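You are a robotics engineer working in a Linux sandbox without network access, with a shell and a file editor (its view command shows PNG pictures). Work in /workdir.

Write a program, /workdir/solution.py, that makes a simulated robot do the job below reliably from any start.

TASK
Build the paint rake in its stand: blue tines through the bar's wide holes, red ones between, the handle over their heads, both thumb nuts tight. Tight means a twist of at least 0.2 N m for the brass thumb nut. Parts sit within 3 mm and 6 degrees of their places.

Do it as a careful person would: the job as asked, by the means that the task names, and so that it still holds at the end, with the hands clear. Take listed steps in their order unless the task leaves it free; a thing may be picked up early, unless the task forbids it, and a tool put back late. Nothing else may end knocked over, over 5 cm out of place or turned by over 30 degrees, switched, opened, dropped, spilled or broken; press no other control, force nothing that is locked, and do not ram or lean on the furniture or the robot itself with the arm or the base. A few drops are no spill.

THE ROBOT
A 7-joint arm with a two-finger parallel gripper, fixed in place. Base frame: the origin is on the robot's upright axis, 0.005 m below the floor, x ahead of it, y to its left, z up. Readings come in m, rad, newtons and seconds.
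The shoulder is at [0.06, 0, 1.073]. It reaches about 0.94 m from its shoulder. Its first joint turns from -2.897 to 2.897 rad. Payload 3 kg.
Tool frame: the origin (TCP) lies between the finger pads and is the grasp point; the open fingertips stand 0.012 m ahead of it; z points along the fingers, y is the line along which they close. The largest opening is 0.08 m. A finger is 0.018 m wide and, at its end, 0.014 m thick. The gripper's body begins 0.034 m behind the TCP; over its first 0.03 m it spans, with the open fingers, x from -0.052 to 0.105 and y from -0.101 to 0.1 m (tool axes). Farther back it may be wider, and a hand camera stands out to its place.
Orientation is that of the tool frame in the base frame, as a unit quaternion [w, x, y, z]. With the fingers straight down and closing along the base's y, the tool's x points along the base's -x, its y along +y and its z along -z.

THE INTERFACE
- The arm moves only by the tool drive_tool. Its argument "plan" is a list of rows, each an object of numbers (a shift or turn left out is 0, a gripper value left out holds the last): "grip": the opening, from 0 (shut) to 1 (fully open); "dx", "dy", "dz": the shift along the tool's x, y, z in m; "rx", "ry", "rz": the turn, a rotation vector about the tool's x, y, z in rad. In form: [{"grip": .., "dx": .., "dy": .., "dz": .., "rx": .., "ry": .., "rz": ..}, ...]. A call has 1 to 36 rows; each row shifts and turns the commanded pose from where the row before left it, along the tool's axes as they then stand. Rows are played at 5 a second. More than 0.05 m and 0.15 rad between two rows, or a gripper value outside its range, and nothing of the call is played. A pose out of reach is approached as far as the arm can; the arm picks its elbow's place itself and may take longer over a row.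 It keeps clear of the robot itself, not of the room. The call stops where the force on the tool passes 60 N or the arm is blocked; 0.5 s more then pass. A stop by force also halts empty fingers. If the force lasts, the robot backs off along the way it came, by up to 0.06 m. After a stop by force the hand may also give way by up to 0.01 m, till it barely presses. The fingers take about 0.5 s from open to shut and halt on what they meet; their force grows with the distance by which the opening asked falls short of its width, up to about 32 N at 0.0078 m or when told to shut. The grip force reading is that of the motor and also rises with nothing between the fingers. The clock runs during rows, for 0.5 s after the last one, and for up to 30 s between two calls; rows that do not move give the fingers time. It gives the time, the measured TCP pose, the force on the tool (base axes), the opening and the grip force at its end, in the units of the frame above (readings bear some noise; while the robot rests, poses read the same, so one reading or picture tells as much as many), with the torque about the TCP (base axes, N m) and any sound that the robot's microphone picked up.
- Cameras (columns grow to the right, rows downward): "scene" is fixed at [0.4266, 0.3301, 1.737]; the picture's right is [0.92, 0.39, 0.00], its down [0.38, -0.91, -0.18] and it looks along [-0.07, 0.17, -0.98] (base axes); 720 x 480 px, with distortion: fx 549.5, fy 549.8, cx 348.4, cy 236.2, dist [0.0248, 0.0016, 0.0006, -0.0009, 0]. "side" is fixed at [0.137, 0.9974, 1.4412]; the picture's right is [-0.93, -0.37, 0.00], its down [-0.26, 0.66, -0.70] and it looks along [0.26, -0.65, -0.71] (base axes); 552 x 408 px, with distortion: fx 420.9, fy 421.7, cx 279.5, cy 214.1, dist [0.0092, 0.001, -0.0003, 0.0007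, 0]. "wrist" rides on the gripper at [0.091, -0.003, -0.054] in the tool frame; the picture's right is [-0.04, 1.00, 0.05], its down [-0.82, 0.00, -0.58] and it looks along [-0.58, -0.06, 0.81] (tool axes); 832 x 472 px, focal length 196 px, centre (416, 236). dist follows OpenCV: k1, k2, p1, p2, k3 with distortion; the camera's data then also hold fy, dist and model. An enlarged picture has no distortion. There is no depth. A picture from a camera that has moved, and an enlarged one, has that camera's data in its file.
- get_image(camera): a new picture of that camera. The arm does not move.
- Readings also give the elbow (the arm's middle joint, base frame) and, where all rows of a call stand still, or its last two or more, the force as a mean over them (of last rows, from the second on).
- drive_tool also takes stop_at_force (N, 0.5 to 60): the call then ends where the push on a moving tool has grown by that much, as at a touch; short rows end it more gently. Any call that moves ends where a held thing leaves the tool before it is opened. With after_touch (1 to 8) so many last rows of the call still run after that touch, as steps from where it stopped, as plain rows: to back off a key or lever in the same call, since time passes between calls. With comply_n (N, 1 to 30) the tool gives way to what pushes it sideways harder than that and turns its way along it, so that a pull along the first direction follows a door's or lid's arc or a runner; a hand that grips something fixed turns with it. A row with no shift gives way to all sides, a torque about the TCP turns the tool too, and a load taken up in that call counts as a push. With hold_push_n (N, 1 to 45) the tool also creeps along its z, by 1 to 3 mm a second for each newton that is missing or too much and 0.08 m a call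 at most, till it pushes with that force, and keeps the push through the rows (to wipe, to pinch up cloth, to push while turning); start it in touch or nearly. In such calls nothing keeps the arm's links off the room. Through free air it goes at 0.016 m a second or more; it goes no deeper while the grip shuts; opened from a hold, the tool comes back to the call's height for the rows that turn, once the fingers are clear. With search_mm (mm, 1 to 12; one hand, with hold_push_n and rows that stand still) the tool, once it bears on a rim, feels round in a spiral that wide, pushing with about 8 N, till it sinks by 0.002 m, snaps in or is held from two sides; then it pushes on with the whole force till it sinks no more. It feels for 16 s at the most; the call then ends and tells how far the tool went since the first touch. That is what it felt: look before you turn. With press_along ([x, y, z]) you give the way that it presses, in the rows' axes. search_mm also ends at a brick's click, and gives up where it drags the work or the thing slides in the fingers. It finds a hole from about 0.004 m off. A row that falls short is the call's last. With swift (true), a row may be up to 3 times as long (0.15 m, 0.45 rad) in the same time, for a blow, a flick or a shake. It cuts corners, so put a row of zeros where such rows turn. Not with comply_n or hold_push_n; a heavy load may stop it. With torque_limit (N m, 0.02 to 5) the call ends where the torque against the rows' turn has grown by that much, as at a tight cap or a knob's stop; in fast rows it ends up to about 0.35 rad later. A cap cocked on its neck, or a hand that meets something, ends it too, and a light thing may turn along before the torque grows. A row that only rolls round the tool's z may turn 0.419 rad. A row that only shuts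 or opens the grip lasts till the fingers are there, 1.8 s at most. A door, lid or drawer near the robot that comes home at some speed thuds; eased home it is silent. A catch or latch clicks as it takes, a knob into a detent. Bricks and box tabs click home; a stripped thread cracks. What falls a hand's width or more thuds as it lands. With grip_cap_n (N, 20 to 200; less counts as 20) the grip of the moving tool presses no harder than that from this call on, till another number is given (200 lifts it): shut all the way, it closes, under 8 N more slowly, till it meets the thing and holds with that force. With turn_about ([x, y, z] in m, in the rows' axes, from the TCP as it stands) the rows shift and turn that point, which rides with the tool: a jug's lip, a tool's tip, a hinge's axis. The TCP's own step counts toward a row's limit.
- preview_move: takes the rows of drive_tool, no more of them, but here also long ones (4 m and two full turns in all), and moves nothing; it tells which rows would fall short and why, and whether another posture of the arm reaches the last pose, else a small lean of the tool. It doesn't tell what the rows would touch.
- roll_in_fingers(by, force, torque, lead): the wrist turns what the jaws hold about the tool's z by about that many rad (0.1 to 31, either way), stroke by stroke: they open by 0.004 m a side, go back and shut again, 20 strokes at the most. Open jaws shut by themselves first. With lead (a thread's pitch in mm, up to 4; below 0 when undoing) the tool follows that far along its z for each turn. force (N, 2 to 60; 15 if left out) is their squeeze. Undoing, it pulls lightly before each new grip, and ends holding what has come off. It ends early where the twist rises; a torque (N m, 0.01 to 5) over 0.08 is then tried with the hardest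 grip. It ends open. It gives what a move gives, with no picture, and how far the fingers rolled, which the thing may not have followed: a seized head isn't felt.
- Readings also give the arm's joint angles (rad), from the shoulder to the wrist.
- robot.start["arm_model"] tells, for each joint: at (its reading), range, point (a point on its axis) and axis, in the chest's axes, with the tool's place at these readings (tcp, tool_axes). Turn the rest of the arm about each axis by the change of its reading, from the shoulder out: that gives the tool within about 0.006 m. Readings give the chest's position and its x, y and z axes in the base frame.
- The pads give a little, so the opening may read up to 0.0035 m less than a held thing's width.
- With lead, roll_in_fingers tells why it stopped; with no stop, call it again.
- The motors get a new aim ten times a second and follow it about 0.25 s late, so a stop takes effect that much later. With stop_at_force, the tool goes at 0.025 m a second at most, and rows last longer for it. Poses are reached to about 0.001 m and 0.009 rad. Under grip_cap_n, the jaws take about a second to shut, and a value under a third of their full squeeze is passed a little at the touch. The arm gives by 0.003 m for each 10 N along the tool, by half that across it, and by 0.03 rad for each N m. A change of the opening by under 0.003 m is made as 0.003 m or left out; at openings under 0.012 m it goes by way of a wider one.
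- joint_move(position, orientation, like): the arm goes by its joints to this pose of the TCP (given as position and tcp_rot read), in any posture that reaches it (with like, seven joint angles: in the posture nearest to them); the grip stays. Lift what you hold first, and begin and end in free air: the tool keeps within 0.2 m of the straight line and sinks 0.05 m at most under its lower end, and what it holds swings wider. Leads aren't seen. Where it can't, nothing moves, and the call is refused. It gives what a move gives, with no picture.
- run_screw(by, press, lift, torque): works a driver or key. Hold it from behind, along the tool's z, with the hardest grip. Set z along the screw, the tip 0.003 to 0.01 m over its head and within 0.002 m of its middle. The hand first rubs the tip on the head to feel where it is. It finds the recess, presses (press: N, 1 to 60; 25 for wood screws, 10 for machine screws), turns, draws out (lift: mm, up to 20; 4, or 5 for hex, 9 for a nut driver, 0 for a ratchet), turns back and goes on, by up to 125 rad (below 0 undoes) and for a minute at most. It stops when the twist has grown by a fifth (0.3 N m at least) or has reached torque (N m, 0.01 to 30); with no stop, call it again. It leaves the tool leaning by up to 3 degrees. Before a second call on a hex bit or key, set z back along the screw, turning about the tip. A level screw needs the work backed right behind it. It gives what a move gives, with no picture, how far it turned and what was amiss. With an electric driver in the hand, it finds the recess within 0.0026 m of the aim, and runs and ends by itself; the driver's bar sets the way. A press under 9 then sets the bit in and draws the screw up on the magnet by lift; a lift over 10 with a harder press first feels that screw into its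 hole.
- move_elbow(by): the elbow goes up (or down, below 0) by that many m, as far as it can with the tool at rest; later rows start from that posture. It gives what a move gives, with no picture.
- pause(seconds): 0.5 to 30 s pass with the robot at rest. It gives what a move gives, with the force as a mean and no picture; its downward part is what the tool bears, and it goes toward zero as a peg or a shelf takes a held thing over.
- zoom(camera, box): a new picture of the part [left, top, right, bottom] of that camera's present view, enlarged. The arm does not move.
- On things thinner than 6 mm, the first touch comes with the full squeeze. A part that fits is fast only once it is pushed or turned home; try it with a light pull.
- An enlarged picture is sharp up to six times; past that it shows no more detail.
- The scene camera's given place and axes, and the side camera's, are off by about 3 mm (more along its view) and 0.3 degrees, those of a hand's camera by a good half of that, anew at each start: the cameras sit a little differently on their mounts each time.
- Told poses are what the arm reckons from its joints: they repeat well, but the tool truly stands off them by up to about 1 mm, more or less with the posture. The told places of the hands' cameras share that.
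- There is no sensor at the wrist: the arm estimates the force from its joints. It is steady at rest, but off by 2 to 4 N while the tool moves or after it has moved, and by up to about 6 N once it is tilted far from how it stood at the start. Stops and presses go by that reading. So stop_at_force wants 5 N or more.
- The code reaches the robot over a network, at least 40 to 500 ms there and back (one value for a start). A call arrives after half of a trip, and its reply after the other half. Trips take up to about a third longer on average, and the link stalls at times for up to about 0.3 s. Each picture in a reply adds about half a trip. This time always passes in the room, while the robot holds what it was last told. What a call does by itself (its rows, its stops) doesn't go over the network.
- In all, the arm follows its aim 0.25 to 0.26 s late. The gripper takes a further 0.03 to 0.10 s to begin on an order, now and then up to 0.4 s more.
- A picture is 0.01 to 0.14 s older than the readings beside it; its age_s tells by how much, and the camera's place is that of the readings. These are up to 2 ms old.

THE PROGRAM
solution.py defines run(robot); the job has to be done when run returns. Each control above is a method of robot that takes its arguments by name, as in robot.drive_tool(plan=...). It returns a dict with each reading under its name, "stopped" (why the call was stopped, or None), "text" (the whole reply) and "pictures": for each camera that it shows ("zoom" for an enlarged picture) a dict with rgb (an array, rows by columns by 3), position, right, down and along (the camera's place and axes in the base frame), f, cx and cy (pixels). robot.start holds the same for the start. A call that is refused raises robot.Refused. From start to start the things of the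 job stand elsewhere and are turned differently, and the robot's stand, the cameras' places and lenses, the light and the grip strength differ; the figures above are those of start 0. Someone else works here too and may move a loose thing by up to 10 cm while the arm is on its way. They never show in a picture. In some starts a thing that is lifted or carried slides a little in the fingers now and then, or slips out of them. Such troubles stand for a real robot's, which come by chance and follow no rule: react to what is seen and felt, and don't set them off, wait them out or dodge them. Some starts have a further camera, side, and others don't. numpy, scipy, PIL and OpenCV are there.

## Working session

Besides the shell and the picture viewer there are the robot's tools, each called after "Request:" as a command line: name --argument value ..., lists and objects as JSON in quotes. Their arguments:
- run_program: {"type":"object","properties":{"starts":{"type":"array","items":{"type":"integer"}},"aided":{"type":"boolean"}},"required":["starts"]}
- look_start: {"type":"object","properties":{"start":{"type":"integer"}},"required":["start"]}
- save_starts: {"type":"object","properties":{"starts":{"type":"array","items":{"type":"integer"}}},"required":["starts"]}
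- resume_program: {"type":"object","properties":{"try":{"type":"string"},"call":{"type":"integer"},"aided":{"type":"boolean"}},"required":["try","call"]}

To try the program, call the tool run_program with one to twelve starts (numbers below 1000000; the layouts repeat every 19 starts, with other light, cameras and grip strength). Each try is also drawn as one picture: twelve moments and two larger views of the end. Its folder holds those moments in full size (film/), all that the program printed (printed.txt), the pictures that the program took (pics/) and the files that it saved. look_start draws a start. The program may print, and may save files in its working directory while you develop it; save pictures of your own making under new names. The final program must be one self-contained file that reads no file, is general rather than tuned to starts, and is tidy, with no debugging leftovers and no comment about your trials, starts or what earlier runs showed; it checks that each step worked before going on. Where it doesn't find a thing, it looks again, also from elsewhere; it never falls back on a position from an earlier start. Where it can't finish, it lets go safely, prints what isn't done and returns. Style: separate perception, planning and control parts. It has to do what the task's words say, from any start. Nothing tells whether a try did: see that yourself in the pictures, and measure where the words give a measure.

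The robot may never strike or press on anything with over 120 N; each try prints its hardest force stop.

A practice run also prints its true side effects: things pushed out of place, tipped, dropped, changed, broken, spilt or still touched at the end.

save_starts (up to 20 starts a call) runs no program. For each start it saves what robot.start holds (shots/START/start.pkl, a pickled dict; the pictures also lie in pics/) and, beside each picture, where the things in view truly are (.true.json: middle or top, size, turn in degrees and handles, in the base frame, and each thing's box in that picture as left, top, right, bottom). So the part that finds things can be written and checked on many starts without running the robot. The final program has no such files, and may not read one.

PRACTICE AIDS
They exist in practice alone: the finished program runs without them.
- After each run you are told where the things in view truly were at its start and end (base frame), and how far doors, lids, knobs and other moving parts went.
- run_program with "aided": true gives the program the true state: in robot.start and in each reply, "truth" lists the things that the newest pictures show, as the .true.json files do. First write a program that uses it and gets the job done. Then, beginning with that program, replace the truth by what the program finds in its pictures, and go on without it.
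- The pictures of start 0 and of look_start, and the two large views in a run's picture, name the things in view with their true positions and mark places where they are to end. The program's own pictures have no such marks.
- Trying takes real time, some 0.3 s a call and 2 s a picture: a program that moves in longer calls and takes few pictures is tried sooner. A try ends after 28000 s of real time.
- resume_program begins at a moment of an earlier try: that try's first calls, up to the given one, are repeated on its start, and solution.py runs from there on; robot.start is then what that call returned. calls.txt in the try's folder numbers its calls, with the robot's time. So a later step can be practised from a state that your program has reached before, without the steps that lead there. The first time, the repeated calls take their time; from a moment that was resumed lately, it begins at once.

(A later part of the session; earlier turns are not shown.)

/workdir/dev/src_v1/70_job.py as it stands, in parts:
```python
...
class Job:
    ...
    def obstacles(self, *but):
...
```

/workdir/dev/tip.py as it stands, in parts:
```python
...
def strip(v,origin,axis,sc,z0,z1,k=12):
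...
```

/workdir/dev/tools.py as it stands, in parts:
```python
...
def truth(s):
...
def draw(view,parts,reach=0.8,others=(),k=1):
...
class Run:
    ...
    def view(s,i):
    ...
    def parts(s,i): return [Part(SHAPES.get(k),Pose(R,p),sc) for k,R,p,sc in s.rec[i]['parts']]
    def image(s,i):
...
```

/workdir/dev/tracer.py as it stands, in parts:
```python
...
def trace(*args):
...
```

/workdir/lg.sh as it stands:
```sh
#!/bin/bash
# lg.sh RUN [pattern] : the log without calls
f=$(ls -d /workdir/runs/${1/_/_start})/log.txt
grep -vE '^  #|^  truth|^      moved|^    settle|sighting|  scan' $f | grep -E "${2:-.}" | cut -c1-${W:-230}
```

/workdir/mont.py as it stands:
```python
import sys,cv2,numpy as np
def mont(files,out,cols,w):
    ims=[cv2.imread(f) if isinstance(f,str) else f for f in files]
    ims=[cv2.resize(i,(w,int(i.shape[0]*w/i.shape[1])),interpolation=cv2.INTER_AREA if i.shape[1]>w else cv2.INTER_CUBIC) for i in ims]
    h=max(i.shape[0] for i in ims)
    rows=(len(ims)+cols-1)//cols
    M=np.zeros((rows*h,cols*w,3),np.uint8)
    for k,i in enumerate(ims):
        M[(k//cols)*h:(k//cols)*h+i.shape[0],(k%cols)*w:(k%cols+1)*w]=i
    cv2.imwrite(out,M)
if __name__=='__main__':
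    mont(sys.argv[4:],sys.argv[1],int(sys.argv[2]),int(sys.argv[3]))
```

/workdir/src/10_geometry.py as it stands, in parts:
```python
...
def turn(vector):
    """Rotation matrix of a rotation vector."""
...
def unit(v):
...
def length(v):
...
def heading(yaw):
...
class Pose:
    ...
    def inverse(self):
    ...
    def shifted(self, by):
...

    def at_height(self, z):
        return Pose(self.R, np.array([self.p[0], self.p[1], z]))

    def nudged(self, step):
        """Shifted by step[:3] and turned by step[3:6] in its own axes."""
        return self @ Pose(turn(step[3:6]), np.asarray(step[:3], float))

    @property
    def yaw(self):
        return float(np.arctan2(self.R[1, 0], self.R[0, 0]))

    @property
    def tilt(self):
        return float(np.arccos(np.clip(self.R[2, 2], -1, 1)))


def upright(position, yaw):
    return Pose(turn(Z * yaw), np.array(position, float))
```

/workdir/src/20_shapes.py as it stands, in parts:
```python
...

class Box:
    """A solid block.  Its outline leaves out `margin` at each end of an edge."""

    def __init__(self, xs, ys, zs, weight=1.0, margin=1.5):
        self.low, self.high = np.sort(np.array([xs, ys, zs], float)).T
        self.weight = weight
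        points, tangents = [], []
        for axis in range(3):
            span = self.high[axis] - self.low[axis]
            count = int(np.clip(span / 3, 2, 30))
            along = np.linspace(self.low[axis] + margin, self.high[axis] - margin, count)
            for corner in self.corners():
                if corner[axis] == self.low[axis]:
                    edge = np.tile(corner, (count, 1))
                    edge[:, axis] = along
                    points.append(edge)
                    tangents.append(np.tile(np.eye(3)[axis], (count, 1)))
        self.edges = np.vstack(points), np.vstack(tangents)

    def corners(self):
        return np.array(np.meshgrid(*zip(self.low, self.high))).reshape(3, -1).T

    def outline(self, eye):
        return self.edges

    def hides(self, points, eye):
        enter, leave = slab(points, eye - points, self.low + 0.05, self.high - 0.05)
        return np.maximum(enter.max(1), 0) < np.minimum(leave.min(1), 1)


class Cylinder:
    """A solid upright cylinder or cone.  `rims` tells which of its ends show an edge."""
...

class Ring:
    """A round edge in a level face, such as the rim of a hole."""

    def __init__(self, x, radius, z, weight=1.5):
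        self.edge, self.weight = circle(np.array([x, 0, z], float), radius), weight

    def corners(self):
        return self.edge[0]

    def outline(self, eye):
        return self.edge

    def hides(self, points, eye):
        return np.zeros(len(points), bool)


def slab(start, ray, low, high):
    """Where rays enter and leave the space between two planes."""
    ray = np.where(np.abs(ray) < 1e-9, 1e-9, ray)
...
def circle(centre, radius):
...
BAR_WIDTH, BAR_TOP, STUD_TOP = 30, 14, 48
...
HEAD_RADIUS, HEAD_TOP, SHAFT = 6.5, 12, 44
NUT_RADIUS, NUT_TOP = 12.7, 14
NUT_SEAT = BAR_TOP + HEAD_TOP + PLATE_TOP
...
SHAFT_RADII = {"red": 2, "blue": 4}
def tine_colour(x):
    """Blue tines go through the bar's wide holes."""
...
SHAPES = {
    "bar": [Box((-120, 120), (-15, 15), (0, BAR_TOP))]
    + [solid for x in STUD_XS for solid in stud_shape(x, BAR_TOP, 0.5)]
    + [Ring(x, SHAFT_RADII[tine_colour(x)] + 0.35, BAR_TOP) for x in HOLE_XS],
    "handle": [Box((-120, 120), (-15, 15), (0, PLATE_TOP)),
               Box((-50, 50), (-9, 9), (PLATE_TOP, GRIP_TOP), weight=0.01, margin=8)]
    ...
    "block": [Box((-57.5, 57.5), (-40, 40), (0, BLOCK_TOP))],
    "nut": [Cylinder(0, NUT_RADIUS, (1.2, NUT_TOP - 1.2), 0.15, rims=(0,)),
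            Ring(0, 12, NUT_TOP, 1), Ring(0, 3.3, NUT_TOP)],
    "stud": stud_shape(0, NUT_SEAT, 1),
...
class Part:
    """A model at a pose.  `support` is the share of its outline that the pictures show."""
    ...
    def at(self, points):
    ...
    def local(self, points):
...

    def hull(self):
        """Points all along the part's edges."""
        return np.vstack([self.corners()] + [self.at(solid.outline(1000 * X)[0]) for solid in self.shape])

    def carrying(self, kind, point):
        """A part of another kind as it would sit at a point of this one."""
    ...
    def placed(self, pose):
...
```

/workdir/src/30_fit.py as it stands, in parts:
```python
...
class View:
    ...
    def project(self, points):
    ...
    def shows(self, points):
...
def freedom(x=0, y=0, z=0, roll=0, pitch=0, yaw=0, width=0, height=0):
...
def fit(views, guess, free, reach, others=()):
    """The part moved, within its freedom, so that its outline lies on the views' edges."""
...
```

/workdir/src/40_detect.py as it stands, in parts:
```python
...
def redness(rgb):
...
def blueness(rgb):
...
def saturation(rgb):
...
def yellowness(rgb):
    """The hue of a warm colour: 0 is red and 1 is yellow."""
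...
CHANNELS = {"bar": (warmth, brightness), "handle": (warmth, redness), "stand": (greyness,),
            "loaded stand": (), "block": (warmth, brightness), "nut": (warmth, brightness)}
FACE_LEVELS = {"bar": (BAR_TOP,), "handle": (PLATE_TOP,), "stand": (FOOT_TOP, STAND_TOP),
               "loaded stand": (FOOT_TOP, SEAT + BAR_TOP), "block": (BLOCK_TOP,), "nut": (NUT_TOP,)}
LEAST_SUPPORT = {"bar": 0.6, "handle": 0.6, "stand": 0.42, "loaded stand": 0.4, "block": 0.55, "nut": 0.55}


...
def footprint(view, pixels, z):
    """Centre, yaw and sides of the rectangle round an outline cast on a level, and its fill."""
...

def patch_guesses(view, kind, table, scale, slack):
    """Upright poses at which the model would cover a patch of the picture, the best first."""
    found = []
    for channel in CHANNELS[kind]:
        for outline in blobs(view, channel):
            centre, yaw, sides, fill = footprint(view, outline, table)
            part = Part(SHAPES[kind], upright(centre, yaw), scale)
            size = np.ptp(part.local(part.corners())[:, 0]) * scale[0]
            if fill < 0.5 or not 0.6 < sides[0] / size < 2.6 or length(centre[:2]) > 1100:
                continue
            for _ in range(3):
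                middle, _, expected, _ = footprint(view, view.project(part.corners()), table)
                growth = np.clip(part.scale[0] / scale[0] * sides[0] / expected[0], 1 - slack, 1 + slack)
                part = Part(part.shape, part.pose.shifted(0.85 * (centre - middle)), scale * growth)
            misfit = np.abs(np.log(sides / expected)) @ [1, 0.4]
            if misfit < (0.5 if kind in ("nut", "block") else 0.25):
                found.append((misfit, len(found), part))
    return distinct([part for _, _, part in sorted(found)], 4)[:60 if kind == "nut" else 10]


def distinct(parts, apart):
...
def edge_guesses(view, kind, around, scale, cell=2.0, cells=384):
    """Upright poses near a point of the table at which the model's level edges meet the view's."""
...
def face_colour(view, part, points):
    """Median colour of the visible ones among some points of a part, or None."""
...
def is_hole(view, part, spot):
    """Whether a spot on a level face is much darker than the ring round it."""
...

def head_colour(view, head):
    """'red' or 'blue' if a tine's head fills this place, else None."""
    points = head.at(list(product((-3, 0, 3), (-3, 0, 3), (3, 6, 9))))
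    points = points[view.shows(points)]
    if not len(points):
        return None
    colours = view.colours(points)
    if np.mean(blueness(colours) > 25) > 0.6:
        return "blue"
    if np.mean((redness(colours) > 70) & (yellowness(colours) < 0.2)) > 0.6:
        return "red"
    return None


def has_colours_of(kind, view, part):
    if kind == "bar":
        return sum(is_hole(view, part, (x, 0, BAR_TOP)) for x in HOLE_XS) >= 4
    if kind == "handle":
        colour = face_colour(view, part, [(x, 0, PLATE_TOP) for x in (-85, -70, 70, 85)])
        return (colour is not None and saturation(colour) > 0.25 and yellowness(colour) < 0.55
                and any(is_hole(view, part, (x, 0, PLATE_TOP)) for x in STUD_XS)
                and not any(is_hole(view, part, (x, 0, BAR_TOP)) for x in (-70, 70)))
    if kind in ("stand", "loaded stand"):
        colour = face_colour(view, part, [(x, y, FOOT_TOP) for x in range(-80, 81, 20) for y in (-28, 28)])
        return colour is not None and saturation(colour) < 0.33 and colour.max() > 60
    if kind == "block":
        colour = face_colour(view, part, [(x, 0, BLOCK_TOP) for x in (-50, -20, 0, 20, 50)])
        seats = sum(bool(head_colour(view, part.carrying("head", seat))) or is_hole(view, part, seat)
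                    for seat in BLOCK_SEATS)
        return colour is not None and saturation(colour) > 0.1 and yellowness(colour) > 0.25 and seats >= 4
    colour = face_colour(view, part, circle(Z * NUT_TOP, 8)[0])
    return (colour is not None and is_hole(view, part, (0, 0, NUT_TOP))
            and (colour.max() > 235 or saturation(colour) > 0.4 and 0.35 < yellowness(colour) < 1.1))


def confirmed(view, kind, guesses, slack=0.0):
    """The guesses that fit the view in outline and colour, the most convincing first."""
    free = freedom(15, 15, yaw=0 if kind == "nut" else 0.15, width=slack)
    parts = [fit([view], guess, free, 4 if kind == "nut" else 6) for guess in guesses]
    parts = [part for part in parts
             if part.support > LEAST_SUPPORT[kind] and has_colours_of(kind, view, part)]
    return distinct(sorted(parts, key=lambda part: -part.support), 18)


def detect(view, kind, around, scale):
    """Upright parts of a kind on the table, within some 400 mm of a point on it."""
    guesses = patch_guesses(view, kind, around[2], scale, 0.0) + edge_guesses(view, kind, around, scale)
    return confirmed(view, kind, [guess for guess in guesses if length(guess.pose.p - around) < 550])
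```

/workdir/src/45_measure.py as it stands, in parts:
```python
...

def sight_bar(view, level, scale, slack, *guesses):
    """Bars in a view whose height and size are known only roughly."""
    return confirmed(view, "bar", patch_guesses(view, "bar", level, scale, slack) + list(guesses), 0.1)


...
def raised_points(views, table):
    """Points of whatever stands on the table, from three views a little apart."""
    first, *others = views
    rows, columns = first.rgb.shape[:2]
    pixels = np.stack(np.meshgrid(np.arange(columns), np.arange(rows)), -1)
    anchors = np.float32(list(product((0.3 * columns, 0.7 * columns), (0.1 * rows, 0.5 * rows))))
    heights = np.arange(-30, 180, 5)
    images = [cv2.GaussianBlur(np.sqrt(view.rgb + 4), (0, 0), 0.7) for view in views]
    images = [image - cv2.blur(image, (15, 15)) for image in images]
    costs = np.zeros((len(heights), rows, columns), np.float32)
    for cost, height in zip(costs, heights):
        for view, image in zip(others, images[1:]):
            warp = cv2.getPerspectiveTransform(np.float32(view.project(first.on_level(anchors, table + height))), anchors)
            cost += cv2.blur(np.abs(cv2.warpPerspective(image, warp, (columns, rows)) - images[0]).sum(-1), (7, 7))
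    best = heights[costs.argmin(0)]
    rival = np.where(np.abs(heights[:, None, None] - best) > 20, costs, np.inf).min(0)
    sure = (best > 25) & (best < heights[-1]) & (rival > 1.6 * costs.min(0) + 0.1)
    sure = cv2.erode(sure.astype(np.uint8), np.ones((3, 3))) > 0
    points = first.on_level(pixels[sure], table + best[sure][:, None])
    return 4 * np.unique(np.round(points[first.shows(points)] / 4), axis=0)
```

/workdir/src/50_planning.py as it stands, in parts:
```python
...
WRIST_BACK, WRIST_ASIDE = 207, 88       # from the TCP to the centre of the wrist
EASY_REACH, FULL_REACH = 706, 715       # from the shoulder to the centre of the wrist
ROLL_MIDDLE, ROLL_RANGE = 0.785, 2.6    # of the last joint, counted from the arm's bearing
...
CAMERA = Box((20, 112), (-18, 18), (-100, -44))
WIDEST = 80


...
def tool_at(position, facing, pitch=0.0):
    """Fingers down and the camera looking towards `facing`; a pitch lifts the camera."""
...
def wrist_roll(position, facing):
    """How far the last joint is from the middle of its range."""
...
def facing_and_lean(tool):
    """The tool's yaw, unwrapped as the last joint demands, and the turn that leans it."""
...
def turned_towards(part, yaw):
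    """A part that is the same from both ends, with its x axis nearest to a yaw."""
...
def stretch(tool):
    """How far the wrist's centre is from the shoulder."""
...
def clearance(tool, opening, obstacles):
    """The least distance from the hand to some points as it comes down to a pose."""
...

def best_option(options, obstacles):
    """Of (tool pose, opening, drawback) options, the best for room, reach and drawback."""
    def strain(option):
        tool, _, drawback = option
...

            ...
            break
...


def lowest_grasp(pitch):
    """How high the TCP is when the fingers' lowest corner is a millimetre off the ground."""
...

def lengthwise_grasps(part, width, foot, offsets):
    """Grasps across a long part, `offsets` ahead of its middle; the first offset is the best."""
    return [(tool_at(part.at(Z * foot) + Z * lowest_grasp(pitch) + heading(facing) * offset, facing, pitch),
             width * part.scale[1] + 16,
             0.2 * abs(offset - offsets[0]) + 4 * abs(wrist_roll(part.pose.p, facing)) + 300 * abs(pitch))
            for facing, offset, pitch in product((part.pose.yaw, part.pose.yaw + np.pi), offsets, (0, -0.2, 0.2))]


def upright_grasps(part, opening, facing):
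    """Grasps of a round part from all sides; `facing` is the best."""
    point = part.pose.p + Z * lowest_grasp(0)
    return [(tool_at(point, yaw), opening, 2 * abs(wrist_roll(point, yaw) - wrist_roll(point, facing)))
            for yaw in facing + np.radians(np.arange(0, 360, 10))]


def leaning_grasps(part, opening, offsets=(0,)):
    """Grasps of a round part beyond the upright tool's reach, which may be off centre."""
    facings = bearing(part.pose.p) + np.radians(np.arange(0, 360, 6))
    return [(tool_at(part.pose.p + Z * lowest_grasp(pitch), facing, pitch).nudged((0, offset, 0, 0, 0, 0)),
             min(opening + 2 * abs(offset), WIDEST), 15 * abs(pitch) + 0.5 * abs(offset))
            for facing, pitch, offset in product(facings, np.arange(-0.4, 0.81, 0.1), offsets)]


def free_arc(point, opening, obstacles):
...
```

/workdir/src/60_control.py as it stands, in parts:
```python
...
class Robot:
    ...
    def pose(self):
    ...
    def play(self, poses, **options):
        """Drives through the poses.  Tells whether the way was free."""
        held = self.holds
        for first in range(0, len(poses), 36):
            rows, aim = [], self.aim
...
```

```bash
cd /workdir && cat > /tmp/t.py <<'E'
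exec(open('/workdir/dev/tools.py').read())
import collections
c=collections.Counter()
for s in range(59):
    for t in truth(s):
        if any(w in t['name'] for w in ('rake','tine','nut')): c[t['name'],t.get('tilt')]+=1
print(c)
print([t for t in truth(0) if 'nut' in t['name']])
print(json.load(open('/workdir/shots/0/pics/000_scene.true.json')).keys())
E
python3 /tmp/t.py; grep -l "left the tool" runs/*/log.txt runs/*/printed.txt runs/*/calls.txt; ls runs
```

```text
Counter({('fine red tine', 0): 236, ('broad blue tine', 0): 118, ('brass thumb nut', 0): 118, ('grey rake stand', 0): 59, ('rake bar', 0): 59, ('rake handle', 0): 59, ('tine block', 0): 33})
[{'name': 'brass thumb nut', 'centre': [0.67, 0.47, 0.733], 'size': [0.023, 0.023, 0.013], 'yaw': -23.0, 'tilt': 0, 'foot_top_z': [0.726, 0.739], 'box': [497, 316, 512, 330]}, {'name': 'brass thumb nut', 'centre': [0.619, 0.545, 0.733], 'size': [0.023, 0.023, 0.013], 'yaw': 6.0, 'tilt': 0, 'foot_top_z': [0.726, 0.739], 'box': [485, 267, 499, 280]}]
dict_keys(['time_s', 'things'])
runs/014_start15/log.txt
002_start0
003_start1
003_start3
004_start3
005_start1
005_start3
008_start3
009_start3
010_start3
011_start15
012_start0
013_start0
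014_start1
014_start15
```

```bash
cd /workdir && cat > /tmp/t.py <<'E'
exec(open('/workdir/dev/tools.py').read())
R=Run('014_start15')
def shape(c,rc,bev,rb,rh):
    t=NUT_TOP-c
    return [Cylinder(0,12.6,(bev,t-bev),0.5,rims=(0,)),Ring(0,rb,t,1),Cylinder(0,rc,(t,NUT_TOP),1,rims=(1,)),Ring(0,rh,NUT_TOP)]
ids=[70,72,74,77,82]
views=[R.view(i) for i in ids];parts=[R.parts(i)[0] for i in ids]
parts[-1]=parts[-1].placed(upright((491,543.5,805.5),0))
def score(p,show=False):
    out=[]
    for v,q in zip(views,parts):
        g=Part(shape(*p),upright(q.pose.p,0),q.scale)
        out.append(fit([v],g,freedom(3,3,3,.03,.03),3))
    if show: return out
    return np.mean([o.support for o in out])
p=[3,9,1,11.8,3.3]
for it in range(2):
  for k,vals in enumerate([np.arange(2,4.6,.25),np.arange(8,10.2,.2),np.arange(.2,1.8,.2),np.arange(11.2,12.5,.2),np.arange(2.8,4.4,.2)]):
    sc=[score(p[:k]+[v]+p[k+1:]) for v in vals];p[k]=vals[int(np.argmax(np.convolve(sc,[1,2,1],'same')))]
    if it: print(k,dict(zip(np.round(vals,2).tolist(),np.round(sc,2).tolist())))
print(p);out=score(p,True);print([(o.pose.p,round(o.support,2)) for o in out],out[0].scale)
R1=Run('014_start1')
mont([draw(v,[o]) for v,o in zip(views,out)][1:]+[R.image(65),R1.image(45)],'/workdir/v/m1.png',3,560)
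E
python3 /tmp/t.py
```

```text
0 {2.0: 0.79, 2.25: 0.81, 2.5: 0.85, 2.75: 0.84, 3.0: 0.83, 3.25: 0.83, 3.5: 0.82, 3.75: 0.76, 4.0: 0.73, 4.25: 0.72, 4.5: 0.73}
1 {8.0: 0.69, 8.2: 0.75, 8.4: 0.81, 8.6: 0.87, 8.8: 0.84, 9.0: 0.84, 9.2: 0.84, 9.4: 0.85, 9.6: 0.8, 9.8: 0.76, 10.0: 0.68}
2 {0.2: 0.81, 0.4: 0.82, 0.6: 0.82, 0.8: 0.83, 1.0: 0.84, 1.2: 0.84, 1.4: 0.84, 1.6: 0.85}
3 {11.2: 0.82, 11.4: 0.84, 11.6: 0.84, 11.8: 0.83, 12.0: 0.8, 12.2: 0.74, 12.4: 0.7}
4 {2.8: 0.78, 3.0: 0.77, 3.2: 0.78, 3.4: 0.8, 3.6: 0.83, 3.8: 0.84, 4.0: 0.84, 4.2: 0.85, 4.4: 0.82}
[np.float64(2.75), np.float64(8.799999999999997), np.float64(1.4000000000000001), np.float64(11.599999999999998), np.float64(4.000000000000001)]
[(array([849.82, 347.83, 724.48]), np.float64(0.75)), (array([713.09, 291.74, 722.43]), np.float64(0.91)), (array([493.5 , 542.88, 840.44]), np.float64(0.64)), (array([493.41, 542.67, 826.35]), np.float64(0.96)), (array([490.59, 539.14, 807.4 ]), np.float64(0.96))] [1.02 1.02 0.94]
```

View /workdir/v/m1.png

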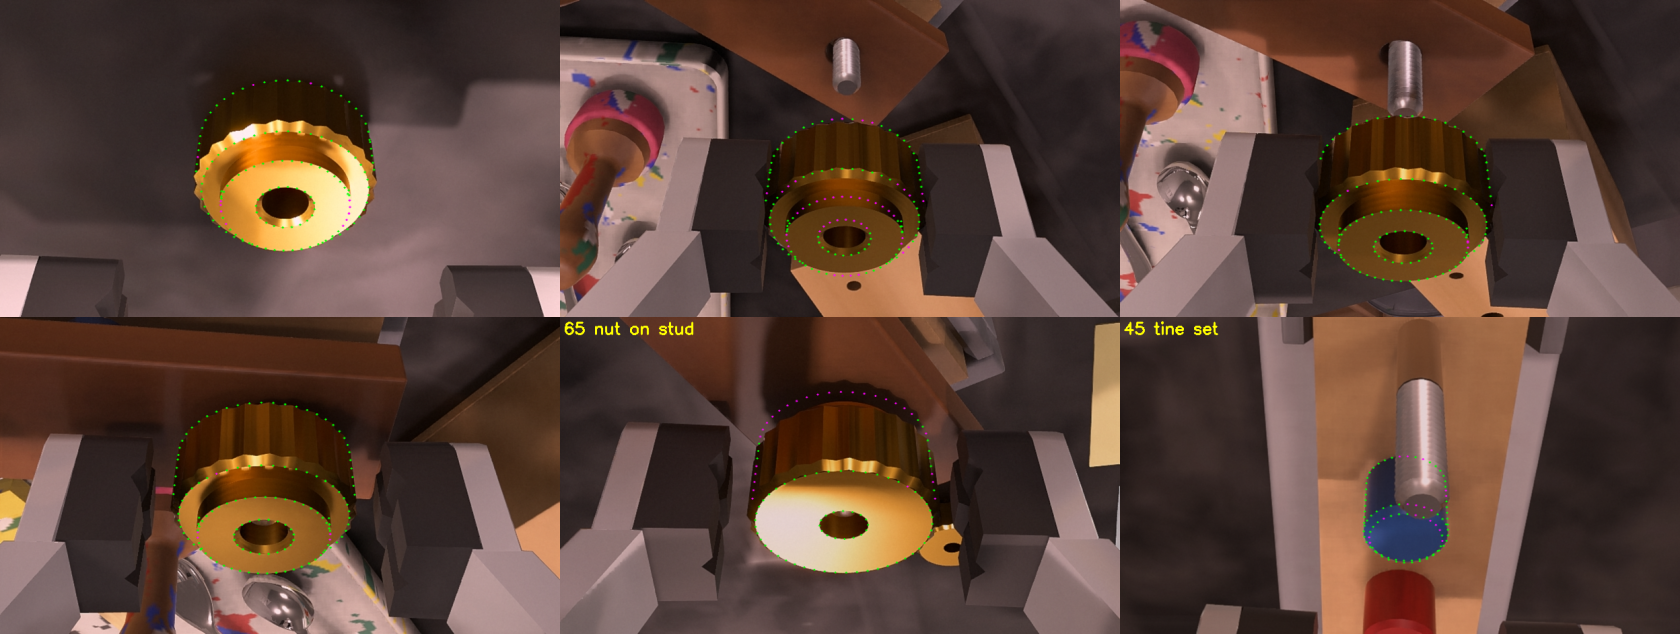

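```bash
cd /workdir && cat > /tmp/t.py <<'E'
exec(open('/workdir/dev/tools.py').read())
ims=[]
for run,s in (('014_start1',1),('014_start15',15)):
    j,b,*_=eval(open(f'/workdir/runs/{run}/state_27.txt').read())
    R=Run(run);i=[k for k,r in enumerate(R.rec) if r['tag']=='survey'][0]
    v=R.view(i);im=np.clip(v.rgb,0,255).astype(np.uint8)[...,::-1].copy();im=cv2.resize(im,None,fx=2,fy=2)
    c=b['clutter'];h=c[:,2]-b['table'];col=cv2.applyColorMap(np.uint8(np.clip(h/180*255,0,255))[None],cv2.COLORMAP_JET)[0]
    for u,k in zip(v.project(c),col): cv2.circle(im,tuple((u*2).astype(int)),1,tuple(map(int,k)),-1)
    ims.append(im);print({k:len(x) for k,x in b['seen'].items()})
mont(ims,'/workdir/v/m1.png',2,900)
E
python3 /tmp/t.py; W=200 ./lg.sh 014_1 'option|STEP'
```

```text
{'stand': 1, 'handle': 1, 'block': 1, 'nut': 2, 'bar': 1}
{'stand': 1, 'handle': 1, 'block': 1, 'nut': 2, 'bar': 1}
STEP finding the parts at call 2 real 1 cpu 0
STEP the bar in the stand at call 27 real 29 cpu 8
      option <[458.2  320.66 837.35] [157.36 -87.4    0.  ]> 46.07 stretch 424.23 room 20.81 cost 4.58
STEP tine 1 (blue) at call 48 real 56 cpu 9
      option <[395.88 508.01 884.39] [  57.01 -170.73   -0.  ]> 24 stretch 521.33 room 6.90 cost 9.34
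STEP tine 2 (red) at call 65 real 77 cpu 9
      option <[420.55 476.41 884.39] [ 111.98 -140.93   -0.  ]> 24 stretch 509.79 room 1.00 cost 100.90
STEP tine 3 (red) at call 82 real 97 cpu 9
      option <[371.21 539.62 884.39] [153.51 -94.     0.  ]> 24 stretch 535.25 room 1.00 cost 99.50
STEP tine 4 (red) at call 96 real 114 cpu 10
      option <[455.32 503.54 884.39] [  26.61 -178.02   -0.  ]> 24 stretch 552.49 room -1.61 cost 182.46
STEP tine 5 (red) at call 110 real 133 cpu 10
      option <[430.65 535.15 884.39] [ 35.82 176.4    0.  ]> 24 stretch 563.27 room -1.61 cost 183.86
STEP tine 6 (blue) at call 124 real 151 cpu 10
      option <[405.98 566.76 884.39] [  57.24 -170.65   -0.  ]> 24 stretch 576.31 room 1.00 cost 102.29
```

View /workdir/v/m1.png

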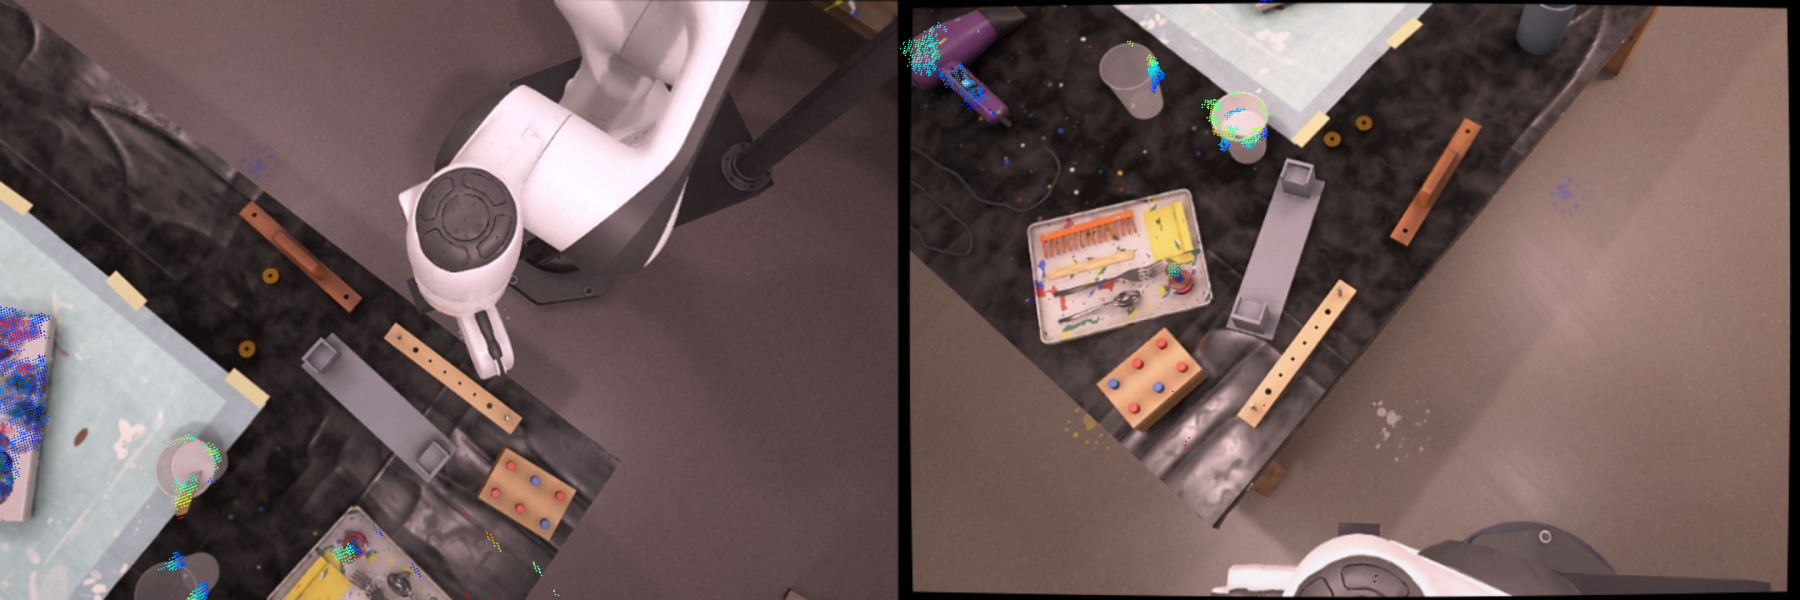

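```bash
cd /workdir && cp -r src dev/src_v2 && cat > dev/ed.py <<'E'
import re
def sub(f,old,new,count=1):
    import glob
    p=glob.glob(f'/workdir/src/{f}*')[0];s=open(p).read()
    assert s.count(old)>=1,(f,old[:60]); assert count==0 or s.count(old)==count,(f,'many',old[:60])
    open(p,'w').write(s.replace(old,new))
def fun(f,name,new):
    """replace a function or method by name"""
    import glob,ast
    p=glob.glob(f'/workdir/src/{f}*')[0];s=open(p).read();L=s.split('\n')
    n=[n for n in ast.walk(ast.parse(s)) if isinstance(n,(ast.FunctionDef,ast.ClassDef)) and n.name==name];assert len(n)==1,(f,name,len(n))
    n=n[0];a=min([n.lineno]+[d.lineno for d in n.decorator_list])-1;b=n.end_lineno
    if not new:
        while b<len(L)-2 and not L[b].strip(): b+=1
    L[a:b]=new.strip('\n').split('\n') if new else []
    open(p,'w').write('\n'.join(L))
E
cat > /tmp/e.py <<'E'
exec(open('/workdir/dev/ed.py').read())
# ---------------- shapes
fun('20','Ring','''
class Ring:
    """A round edge, such as the rim of a hole, in a face that looks up (side 1) or down (side -1)."""

    def __init__(self, x, radius, z, weight=1.5, side=1):
        self.points, self.tangents = circle(np.array([x, 0, z], float), radius)
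        self.weight, self.side = weight, side

    def corners(self):
        return self.points

    def outline(self, eye):
        facing = self.side * (eye[2] - self.points[:, 2]) > 0
        return self.points[facing], self.tangents[facing]

    def hides(self, points, eye):
        return np.zeros(len(points), bool)
''')
sub('20','NUT_RADIUS, NUT_TOP = 12.7, 14','NUT_RADIUS, NUT_TOP, COLLAR = 12.8, 14, 2.8')
sub('20','''    "nut": [Cylinder(0, NUT_RADIUS, (1.2, NUT_TOP - 1.2), 0.15, rims=(0,)),
            Ring(0, 12, NUT_TOP, 1), Ring(0, 3.3, NUT_TOP)],''','''    "nut": [Cylinder(0, NUT_RADIUS, (COLLAR + 1, NUT_TOP - 1), 0.2), Cylinder(0, 9.1, (0, COLLAR + 1), 0.2, rims=()),
            Ring(0, 12, NUT_TOP, 1), Ring(0, 3.3, NUT_TOP),
            Ring(0, 12, COLLAR, 0.7, -1), Ring(0, 9.1, 0, 0.7, -1), Ring(0, 4.1, 0, 1, -1)],''')
sub('20','''    def hull(self):
        """Points all along the part's edges."""
        return np.vstack([self.corners()] + [self.at(solid.outline(1000 * X)[0]) for solid in self.shape])
''','''    @property
    def middle(self):
        corners = self.corners()
        return (corners.min(0) + corners.max(0)) / 2

    @property
    def foot(self):
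        return self.corners()[:, 2].min()

    def hull(self):
        """Points all along the part's edges."""
        return np.vstack([self.corners()] + [self.at(solid.outline(FROM_ABOVE)[0]) for solid in self.shape])
''')
sub('20','''    def nudged(self, step):
        """step''','''    def standing_on(self, z):
        return self.placed(self.pose.shifted(Z * (z - self.foot)))

    def nudged(self, step):
        """step''')
sub('20','''class Box:''','''FROM_ABOVE = 1000 * (X + Z)


class Box:''')
# ---------------- detect
sub('40','solid.outline(1000 * X)','solid.outline(FROM_ABOVE)')
sub('40','''"block": (warmth, brightness), "nut": (warmth, brightness)}''','''"block": (warmth, brightness), "nut": (warmth, brightness),
            "red": (redness,), "blue": (blueness,)}''')
sub('40','''"block": 0.55, "nut": 0.55}
''','''"block": 0.55, "nut": 0.55,
                 "red": 0.55, "blue": 0.55}
# How a part that has been dropped may come to lie, with its length along x.
TUMBLES = {"bar": [turn(Y * pitch) for pitch in (0, -0.25, 0.25)],
           "handle": [turn(Y * pitch) for pitch in (0, -0.3, 0.3)],
           "nut": [np.eye(3), turn(Y * np.pi)] + [turn(Z * k * np.pi / 4) @ turn(Y * np.pi / 2) for k in range(8)],
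           **{colour: [turn(Y * pitch) for pitch in (1.47, -1.47, 1, -1)] for colour in SHAFT_RADII}}
''')
fun('40','blobs','''
def blobs(view, channel, thinnest):
    """Outlines of the patches that stand out in a colour channel, at a ladder of thresholds."""
    image = cv2.GaussianBlur(channel(view.rgb), (0, 0), 0.8)
    for level in np.concatenate([np.geomspace(12, 80, 12), np.arange(92, 250, 12)]):
        mask = cv2.morphologyEx((image > level).astype(np.uint8), cv2.MORPH_OPEN, np.ones((thinnest, thinnest)))
        for contour in cv2.findContours(mask, cv2.RETR_LIST, cv2.CHAIN_APPROX_SIMPLE)[0]:
            if -cv2.contourArea(contour, oriented=True) > 20:
                yield contour[:, 0].astype(float)
''')
fun('40','patch_guesses','''
def patch_guesses(view, kind, table, scale, slack, attitudes=(np.eye(3),)):
    """Poses and sizes at which the model would cover a patch of the picture: the best for each attitude."""
    slender = kind in SHAFT_RADII
    patches = [footprint(view, outline, table) for channel in CHANNELS[kind]
               for outline in blobs(view, channel, 1 if slender else 3)]
    guesses = []
    for attitude in attitudes:
        model = Part(SHAPES[kind], Pose(attitude), scale).standing_on(0)
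        size, found = np.ptp(model.corners(), axis=0).max(), []
        for centre, yaw, sides, fill in patches:
            if fill < (0.25 if slender else 0.5) or not 0.6 < sides[0] / size < 2.6 or length(centre[:2]) > 1100:
                continue
            part = model.placed(upright(centre, yaw) @ model.pose)
            for _ in range(3):
                middle, _, expected, _ = footprint(view, view.project(part.corners()), table)
                growth = np.clip(part.scale[0] / scale[0] * sides[0] / expected[0], *slack)
                part = Part(part.shape, part.pose.shifted(0.85 * (centre - middle)), scale * growth)
            misfit = np.abs(np.log(sides / expected)) @ [1, 0.4]
            if misfit < (0.5 if kind in ("nut", "block") else 0.25) and (kind != "nut" or is_brass(view, part)):
                found.append((misfit, len(found), part))
        guesses += distinct([part for _, _, part in sorted(found)], 4)[:60 // len(attitudes) if kind == "nut" else 10]
    return guesses
''')
fun('40','head_colour','''
def is_brass(view, nut):
    colour = np.median(view.colours(nut.at(circle(Z * 0.6 * NUT_TOP, 8)[0])), 0)
    return colour.max() > 235 or saturation(colour) > 0.4 and 0.3 < yellowness(colour) < 1.1


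def head_colour(view, head, *others):
    """'red' or 'blue' if a tine's head fills this place, else None."""
    points = head.at(list(product((-4, 0, 4), (-4, 0, 4), (4, 7, 10))))
    seen = view.shows(points)
    for other in others:
        seen &= ~other.hides(points, view.camera.p)
    if not seen.any():
        return None
    colours = view.colours(points[seen])
    if np.mean(blueness(colours) > 25) > 0.5:
        return "blue"
    if np.mean((redness(colours) > 70) & (yellowness(colours) < 0.2)) > 0.5:
        return "red"
    return None
''')
sub('40','''    colour = face_colour(view, part, circle(Z * NUT_TOP, 8)[0])
    return (colour is not None and is_hole(view, part, (0, 0, NUT_TOP))
            and (colour.max() > 235 or saturation(colour) > 0.4 and 0.35 < yellowness(colour) < 1.1))
''','''    if kind == "nut":
        on_its_rim = abs(part.pose.R[2, 2]) < 0.5
        return is_brass(view, part) and (on_its_rim or any(is_hole(view, part, Z * z) for z in (0, NUT_TOP)))
    return head_colour(view, part) == kind


def convincing(view, kind, parts):
    """Those of the parts that fit the view in outline and colour, the best first."""
    parts = [part for part in parts if part.support > LEAST_SUPPORT[kind] and has_colours_of(kind, view, part)]
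    return distinct(sorted(parts, key=lambda part: -part.support), 18)
''')
fun('40','confirmed','''
def confirmed(view, kind, guesses, slack=0.0):
    """Those of some level guesses that can be slid to fit the view."""
    free = freedom(15, 15, yaw=0 if kind == "nut" else 0.15, width=slack)
    return convincing(view, kind, [fit([view], guess, free, 4 if kind == "nut" else 6) for guess in guesses])
''')
fun('40','detect','''
def detect(view, kind, around, scale):
    """Upright parts of a kind on the table, within some 400 mm of a point on it."""
    if kind not in FACE_LEVELS:
        return []
    guesses = patch_guesses(view, kind, around[2], scale, (1, 1)) + edge_guesses(view, kind, around, scale)
    return confirmed(view, kind, [guess for guess in guesses if length(guess.pose.p - around) < 550])


def along_sight(view, part, factor):
    """The part at `factor` times its distance from the camera."""
    return part.placed(part.pose.shifted((factor - 1) * (part.pose.p - view.camera.p)))


def detect_dropped(view, kind, table, scale):
    """Parts of a kind that lie any way up, on the table or on something else."""
    if kind not in TUMBLES:
        return []
    guesses = [replace(along_sight(view, guess, scale[0] / guess.scale[0]), scale=scale)
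               for guess in patch_guesses(view, kind, table, scale, (1, 1.5), TUMBLES[kind])]
    parts = [fit([view], guess, TUMBLED, 6 if kind in ("bar", "handle") else 3) for guess in guesses]
    return convincing(view, kind, [part for part in parts if -25 < part.foot - table < 120])
''')
sub('40','''# How a part that has''','''TUMBLED = freedom(10, 10, 10, 0.2, 0.2, 0.2)
# How a part that has''')
# ---------------- measure
sub('45','patch_guesses(view, "bar", level, scale, slack) + list(guesses), 0.1)','patch_guesses(view, "bar", level, scale, (1 - slack, 1 + slack)) + [*guesses], 0.1)')
sub('45','''def sight_bar(''','''def sliding(part):
    """The freedom of a part to slide and turn a little on a level, whichever way up it lies."""
    upward = np.abs(part.pose.R[2])
    return freedom(*0.2 + 3 * np.sqrt(1 - np.minimum(upward, 1) ** 2), *0.03 * upward)


def best_fit(views, guesses, free, reach, others=()):
    return max((fit(views, guess, free, reach, others) for guess in guesses), key=lambda part: part.support)


def upturned(nut):
    return nut.placed(nut.pose @ Pose(turn(Y * np.pi), Z * NUT_TOP * nut.scale[2]))


def head_in_bar(view, bar, x, highest):
    """The head of the tine in a hole of the bar, standing up to `highest` above its seat, or None."""
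    for rise in range(0, highest + 1, 4):
        head = fit([view], bar.carrying("head", (x, 0, BAR_TOP + rise)), freedom(0.7, 0.7, 2), 3, [bar])
        trace('  head', view, head, bar.local(head.pose.p) - (x, 0, BAR_TOP))
        if head.support > 0.5 and head_colour(view, head, bar) == tine_colour(x):
            return head
    return None


def sight_bar(''')
sub('45','''    sure = (best > 25) & (best < heights[-1]) & (rival''','''    sure = (best > 25) & (best < 150) & (rival''')
sub('45','''    return 4 * np.unique(np.round(points[first.shows(points)] / 4), axis=0)
''','''    points = 4 * np.unique(np.round(points[first.shows(points)] / 4), axis=0)
    return points[KDTree(points).query_ball_point(points, 12, return_length=True) >= 12]
''')
# ---------------- planning
fun('50','best_option','''
def strain(tool):
    """A cost for coming near the ends of the arm's reach."""
    roll = abs(wrist_roll(tool.p, facing_and_lean(tool)[0]))
    return (max(stretch(tool) - EASY_REACH, 0) + 200 * max(stretch(tool) - FULL_REACH, 0)
            + 2 * max(LEAST_REACH - stretch(tool), 0) + 10000 * max(roll - ROLL_RANGE, 0))


def crowding(tool, opening, obstacles):
    """A cost for coming near obstacles."""
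    room = clearance(tool, opening, obstacles)
    return 30 * max(4 - room, 0) + 0.5 * max(20 - room, 0)


def best_option(options, obstacles):
    """Of (tool pose, opening, drawback) options, the best for room, reach and drawback."""
    best, least = None, np.inf
    for cost, index in sorted((strain(tool) + drawback, index) for index, (tool, _, drawback) in enumerate(options)):
        if cost >= least:
            break
        cost += crowding(*options[index][:2], obstacles)
        if cost < least:
            best, least = options[index], cost
    trace('      option', best[0], best[1], 'stretch', stretch(best[0]), 'room', clearance(*best[:2], obstacles), 'cost', least)
    return best[:2]
''')
sub('50','''EASY_REACH, FULL_REACH = 706, 715       # from''','''LEAST_REACH, EASY_REACH, FULL_REACH = 300, 706, 715     # from''')
fun('50','lengthwise_grasps','''
def lengthwise_grasps(part, width, foot, offsets):
    """Grasps across a long part, `offsets` ahead of its middle; the first offset is the best."""
    return [(turned_towards(part, facing).pose @ tool_at((offset, 0, foot * part.scale[2] + lowest_grasp(pitch)), 0, pitch),
             width * part.scale[1] + 16,
             0.2 * abs(offset - offsets[0]) + 4 * abs(wrist_roll(part.pose.p, facing)) + 300 * abs(pitch))
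            for facing, offset, pitch in product((part.pose.yaw, part.pose.yaw + np.pi), offsets, (0, -0.2, 0.2))]


def low_grasp(part, facing, pitch):
    """The tool over the middle of a part, with the fingers as far down its sides as they go."""
    return tool_at((*part.middle[:2], part.foot + lowest_grasp(pitch)), facing, pitch)
''')
fun('50','upright_grasps','''
def upright_grasps(part, opening, facing):
    """Grasps of a round part from all sides; `facing` is the best."""
    return [(low_grasp(part, yaw, 0), opening, 2 * abs(wrist_roll(part.pose.p, yaw) - wrist_roll(part.pose.p, facing)))
            for yaw in facing + np.radians(np.arange(0, 360, 10))]


def righting_grasps(part, opening):
    """Grasps of a round part that has fallen over, leaning so that the hand can turn it upright."""
    axis = part.pose.R[:, 2]
    facings = np.radians(np.arange(0, 360, 10)) if axis[2] < -0.9 else [np.arctan2(axis[1], axis[0])]
    steepest = min(MOST_PITCH, part.pose.tilt)
    return [(low_grasp(part, facing, steepest - less), opening, 100 * less)
            for facing, less in product(facings, (0, 0.1))]
''')
fun('50','leaning_grasps','''
def makeshift_grasps(part, offsets=(0,)):
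    """Grasps from any side, leaning or off centre, that serve to bring a round part to a better place."""
    options = []
    for facing in np.radians(np.arange(0, 360, 6)):
        side = heading(facing + np.pi / 2)
        width, skew = np.ptp(part.corners() @ side), abs(side @ part.pose.R[:, 2])
        for pitch in np.arange(LEAST_PITCH + 0.1, MOST_PITCH + 0.01, 0.1):
            tool, drawback = low_grasp(part, facing, pitch), 50 + 15 * abs(pitch) + (20 if skew > 0.985 else 40 * skew)
            options += [(tool.shifted(side * offset), min(width + 13 + 2 * abs(offset), WIDEST), drawback + abs(offset) / 2)
                        for offset in offsets]
    return options


def settled_grip(tool, part):
    """The part's pose in the tool's frame once the pads have squared and centred it."""
    grip = tool.inverse() @ part.pose
    if abs(grip.R[1, 2]) > 0.9:
        return grip
    axis = unit(grip.R[:, 2] * [1, 0, 1])
    return Pose(np.column_stack([np.cross(Y, axis), Y, axis]), grip.p * [1, 0, 1])


def righting_pitch(grip):
    """The tool's pitch at which what it holds is upright."""
    return float(np.arctan2(grip.R[0, 2], -grip.R[2, 2]))
''')
sub('50','''WIDEST = 80
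''','''LEAST_PITCH, MOST_PITCH = -0.5, 0.8     # at which the hand still clears the table under its fingers
WIDEST = 80
''')
sub('60','''        held = self.holds
''','')
E
python3 /tmp/e.py && grep -n "patch_guesses\|def " dev/det.py | head
```

```text
(no output)
```

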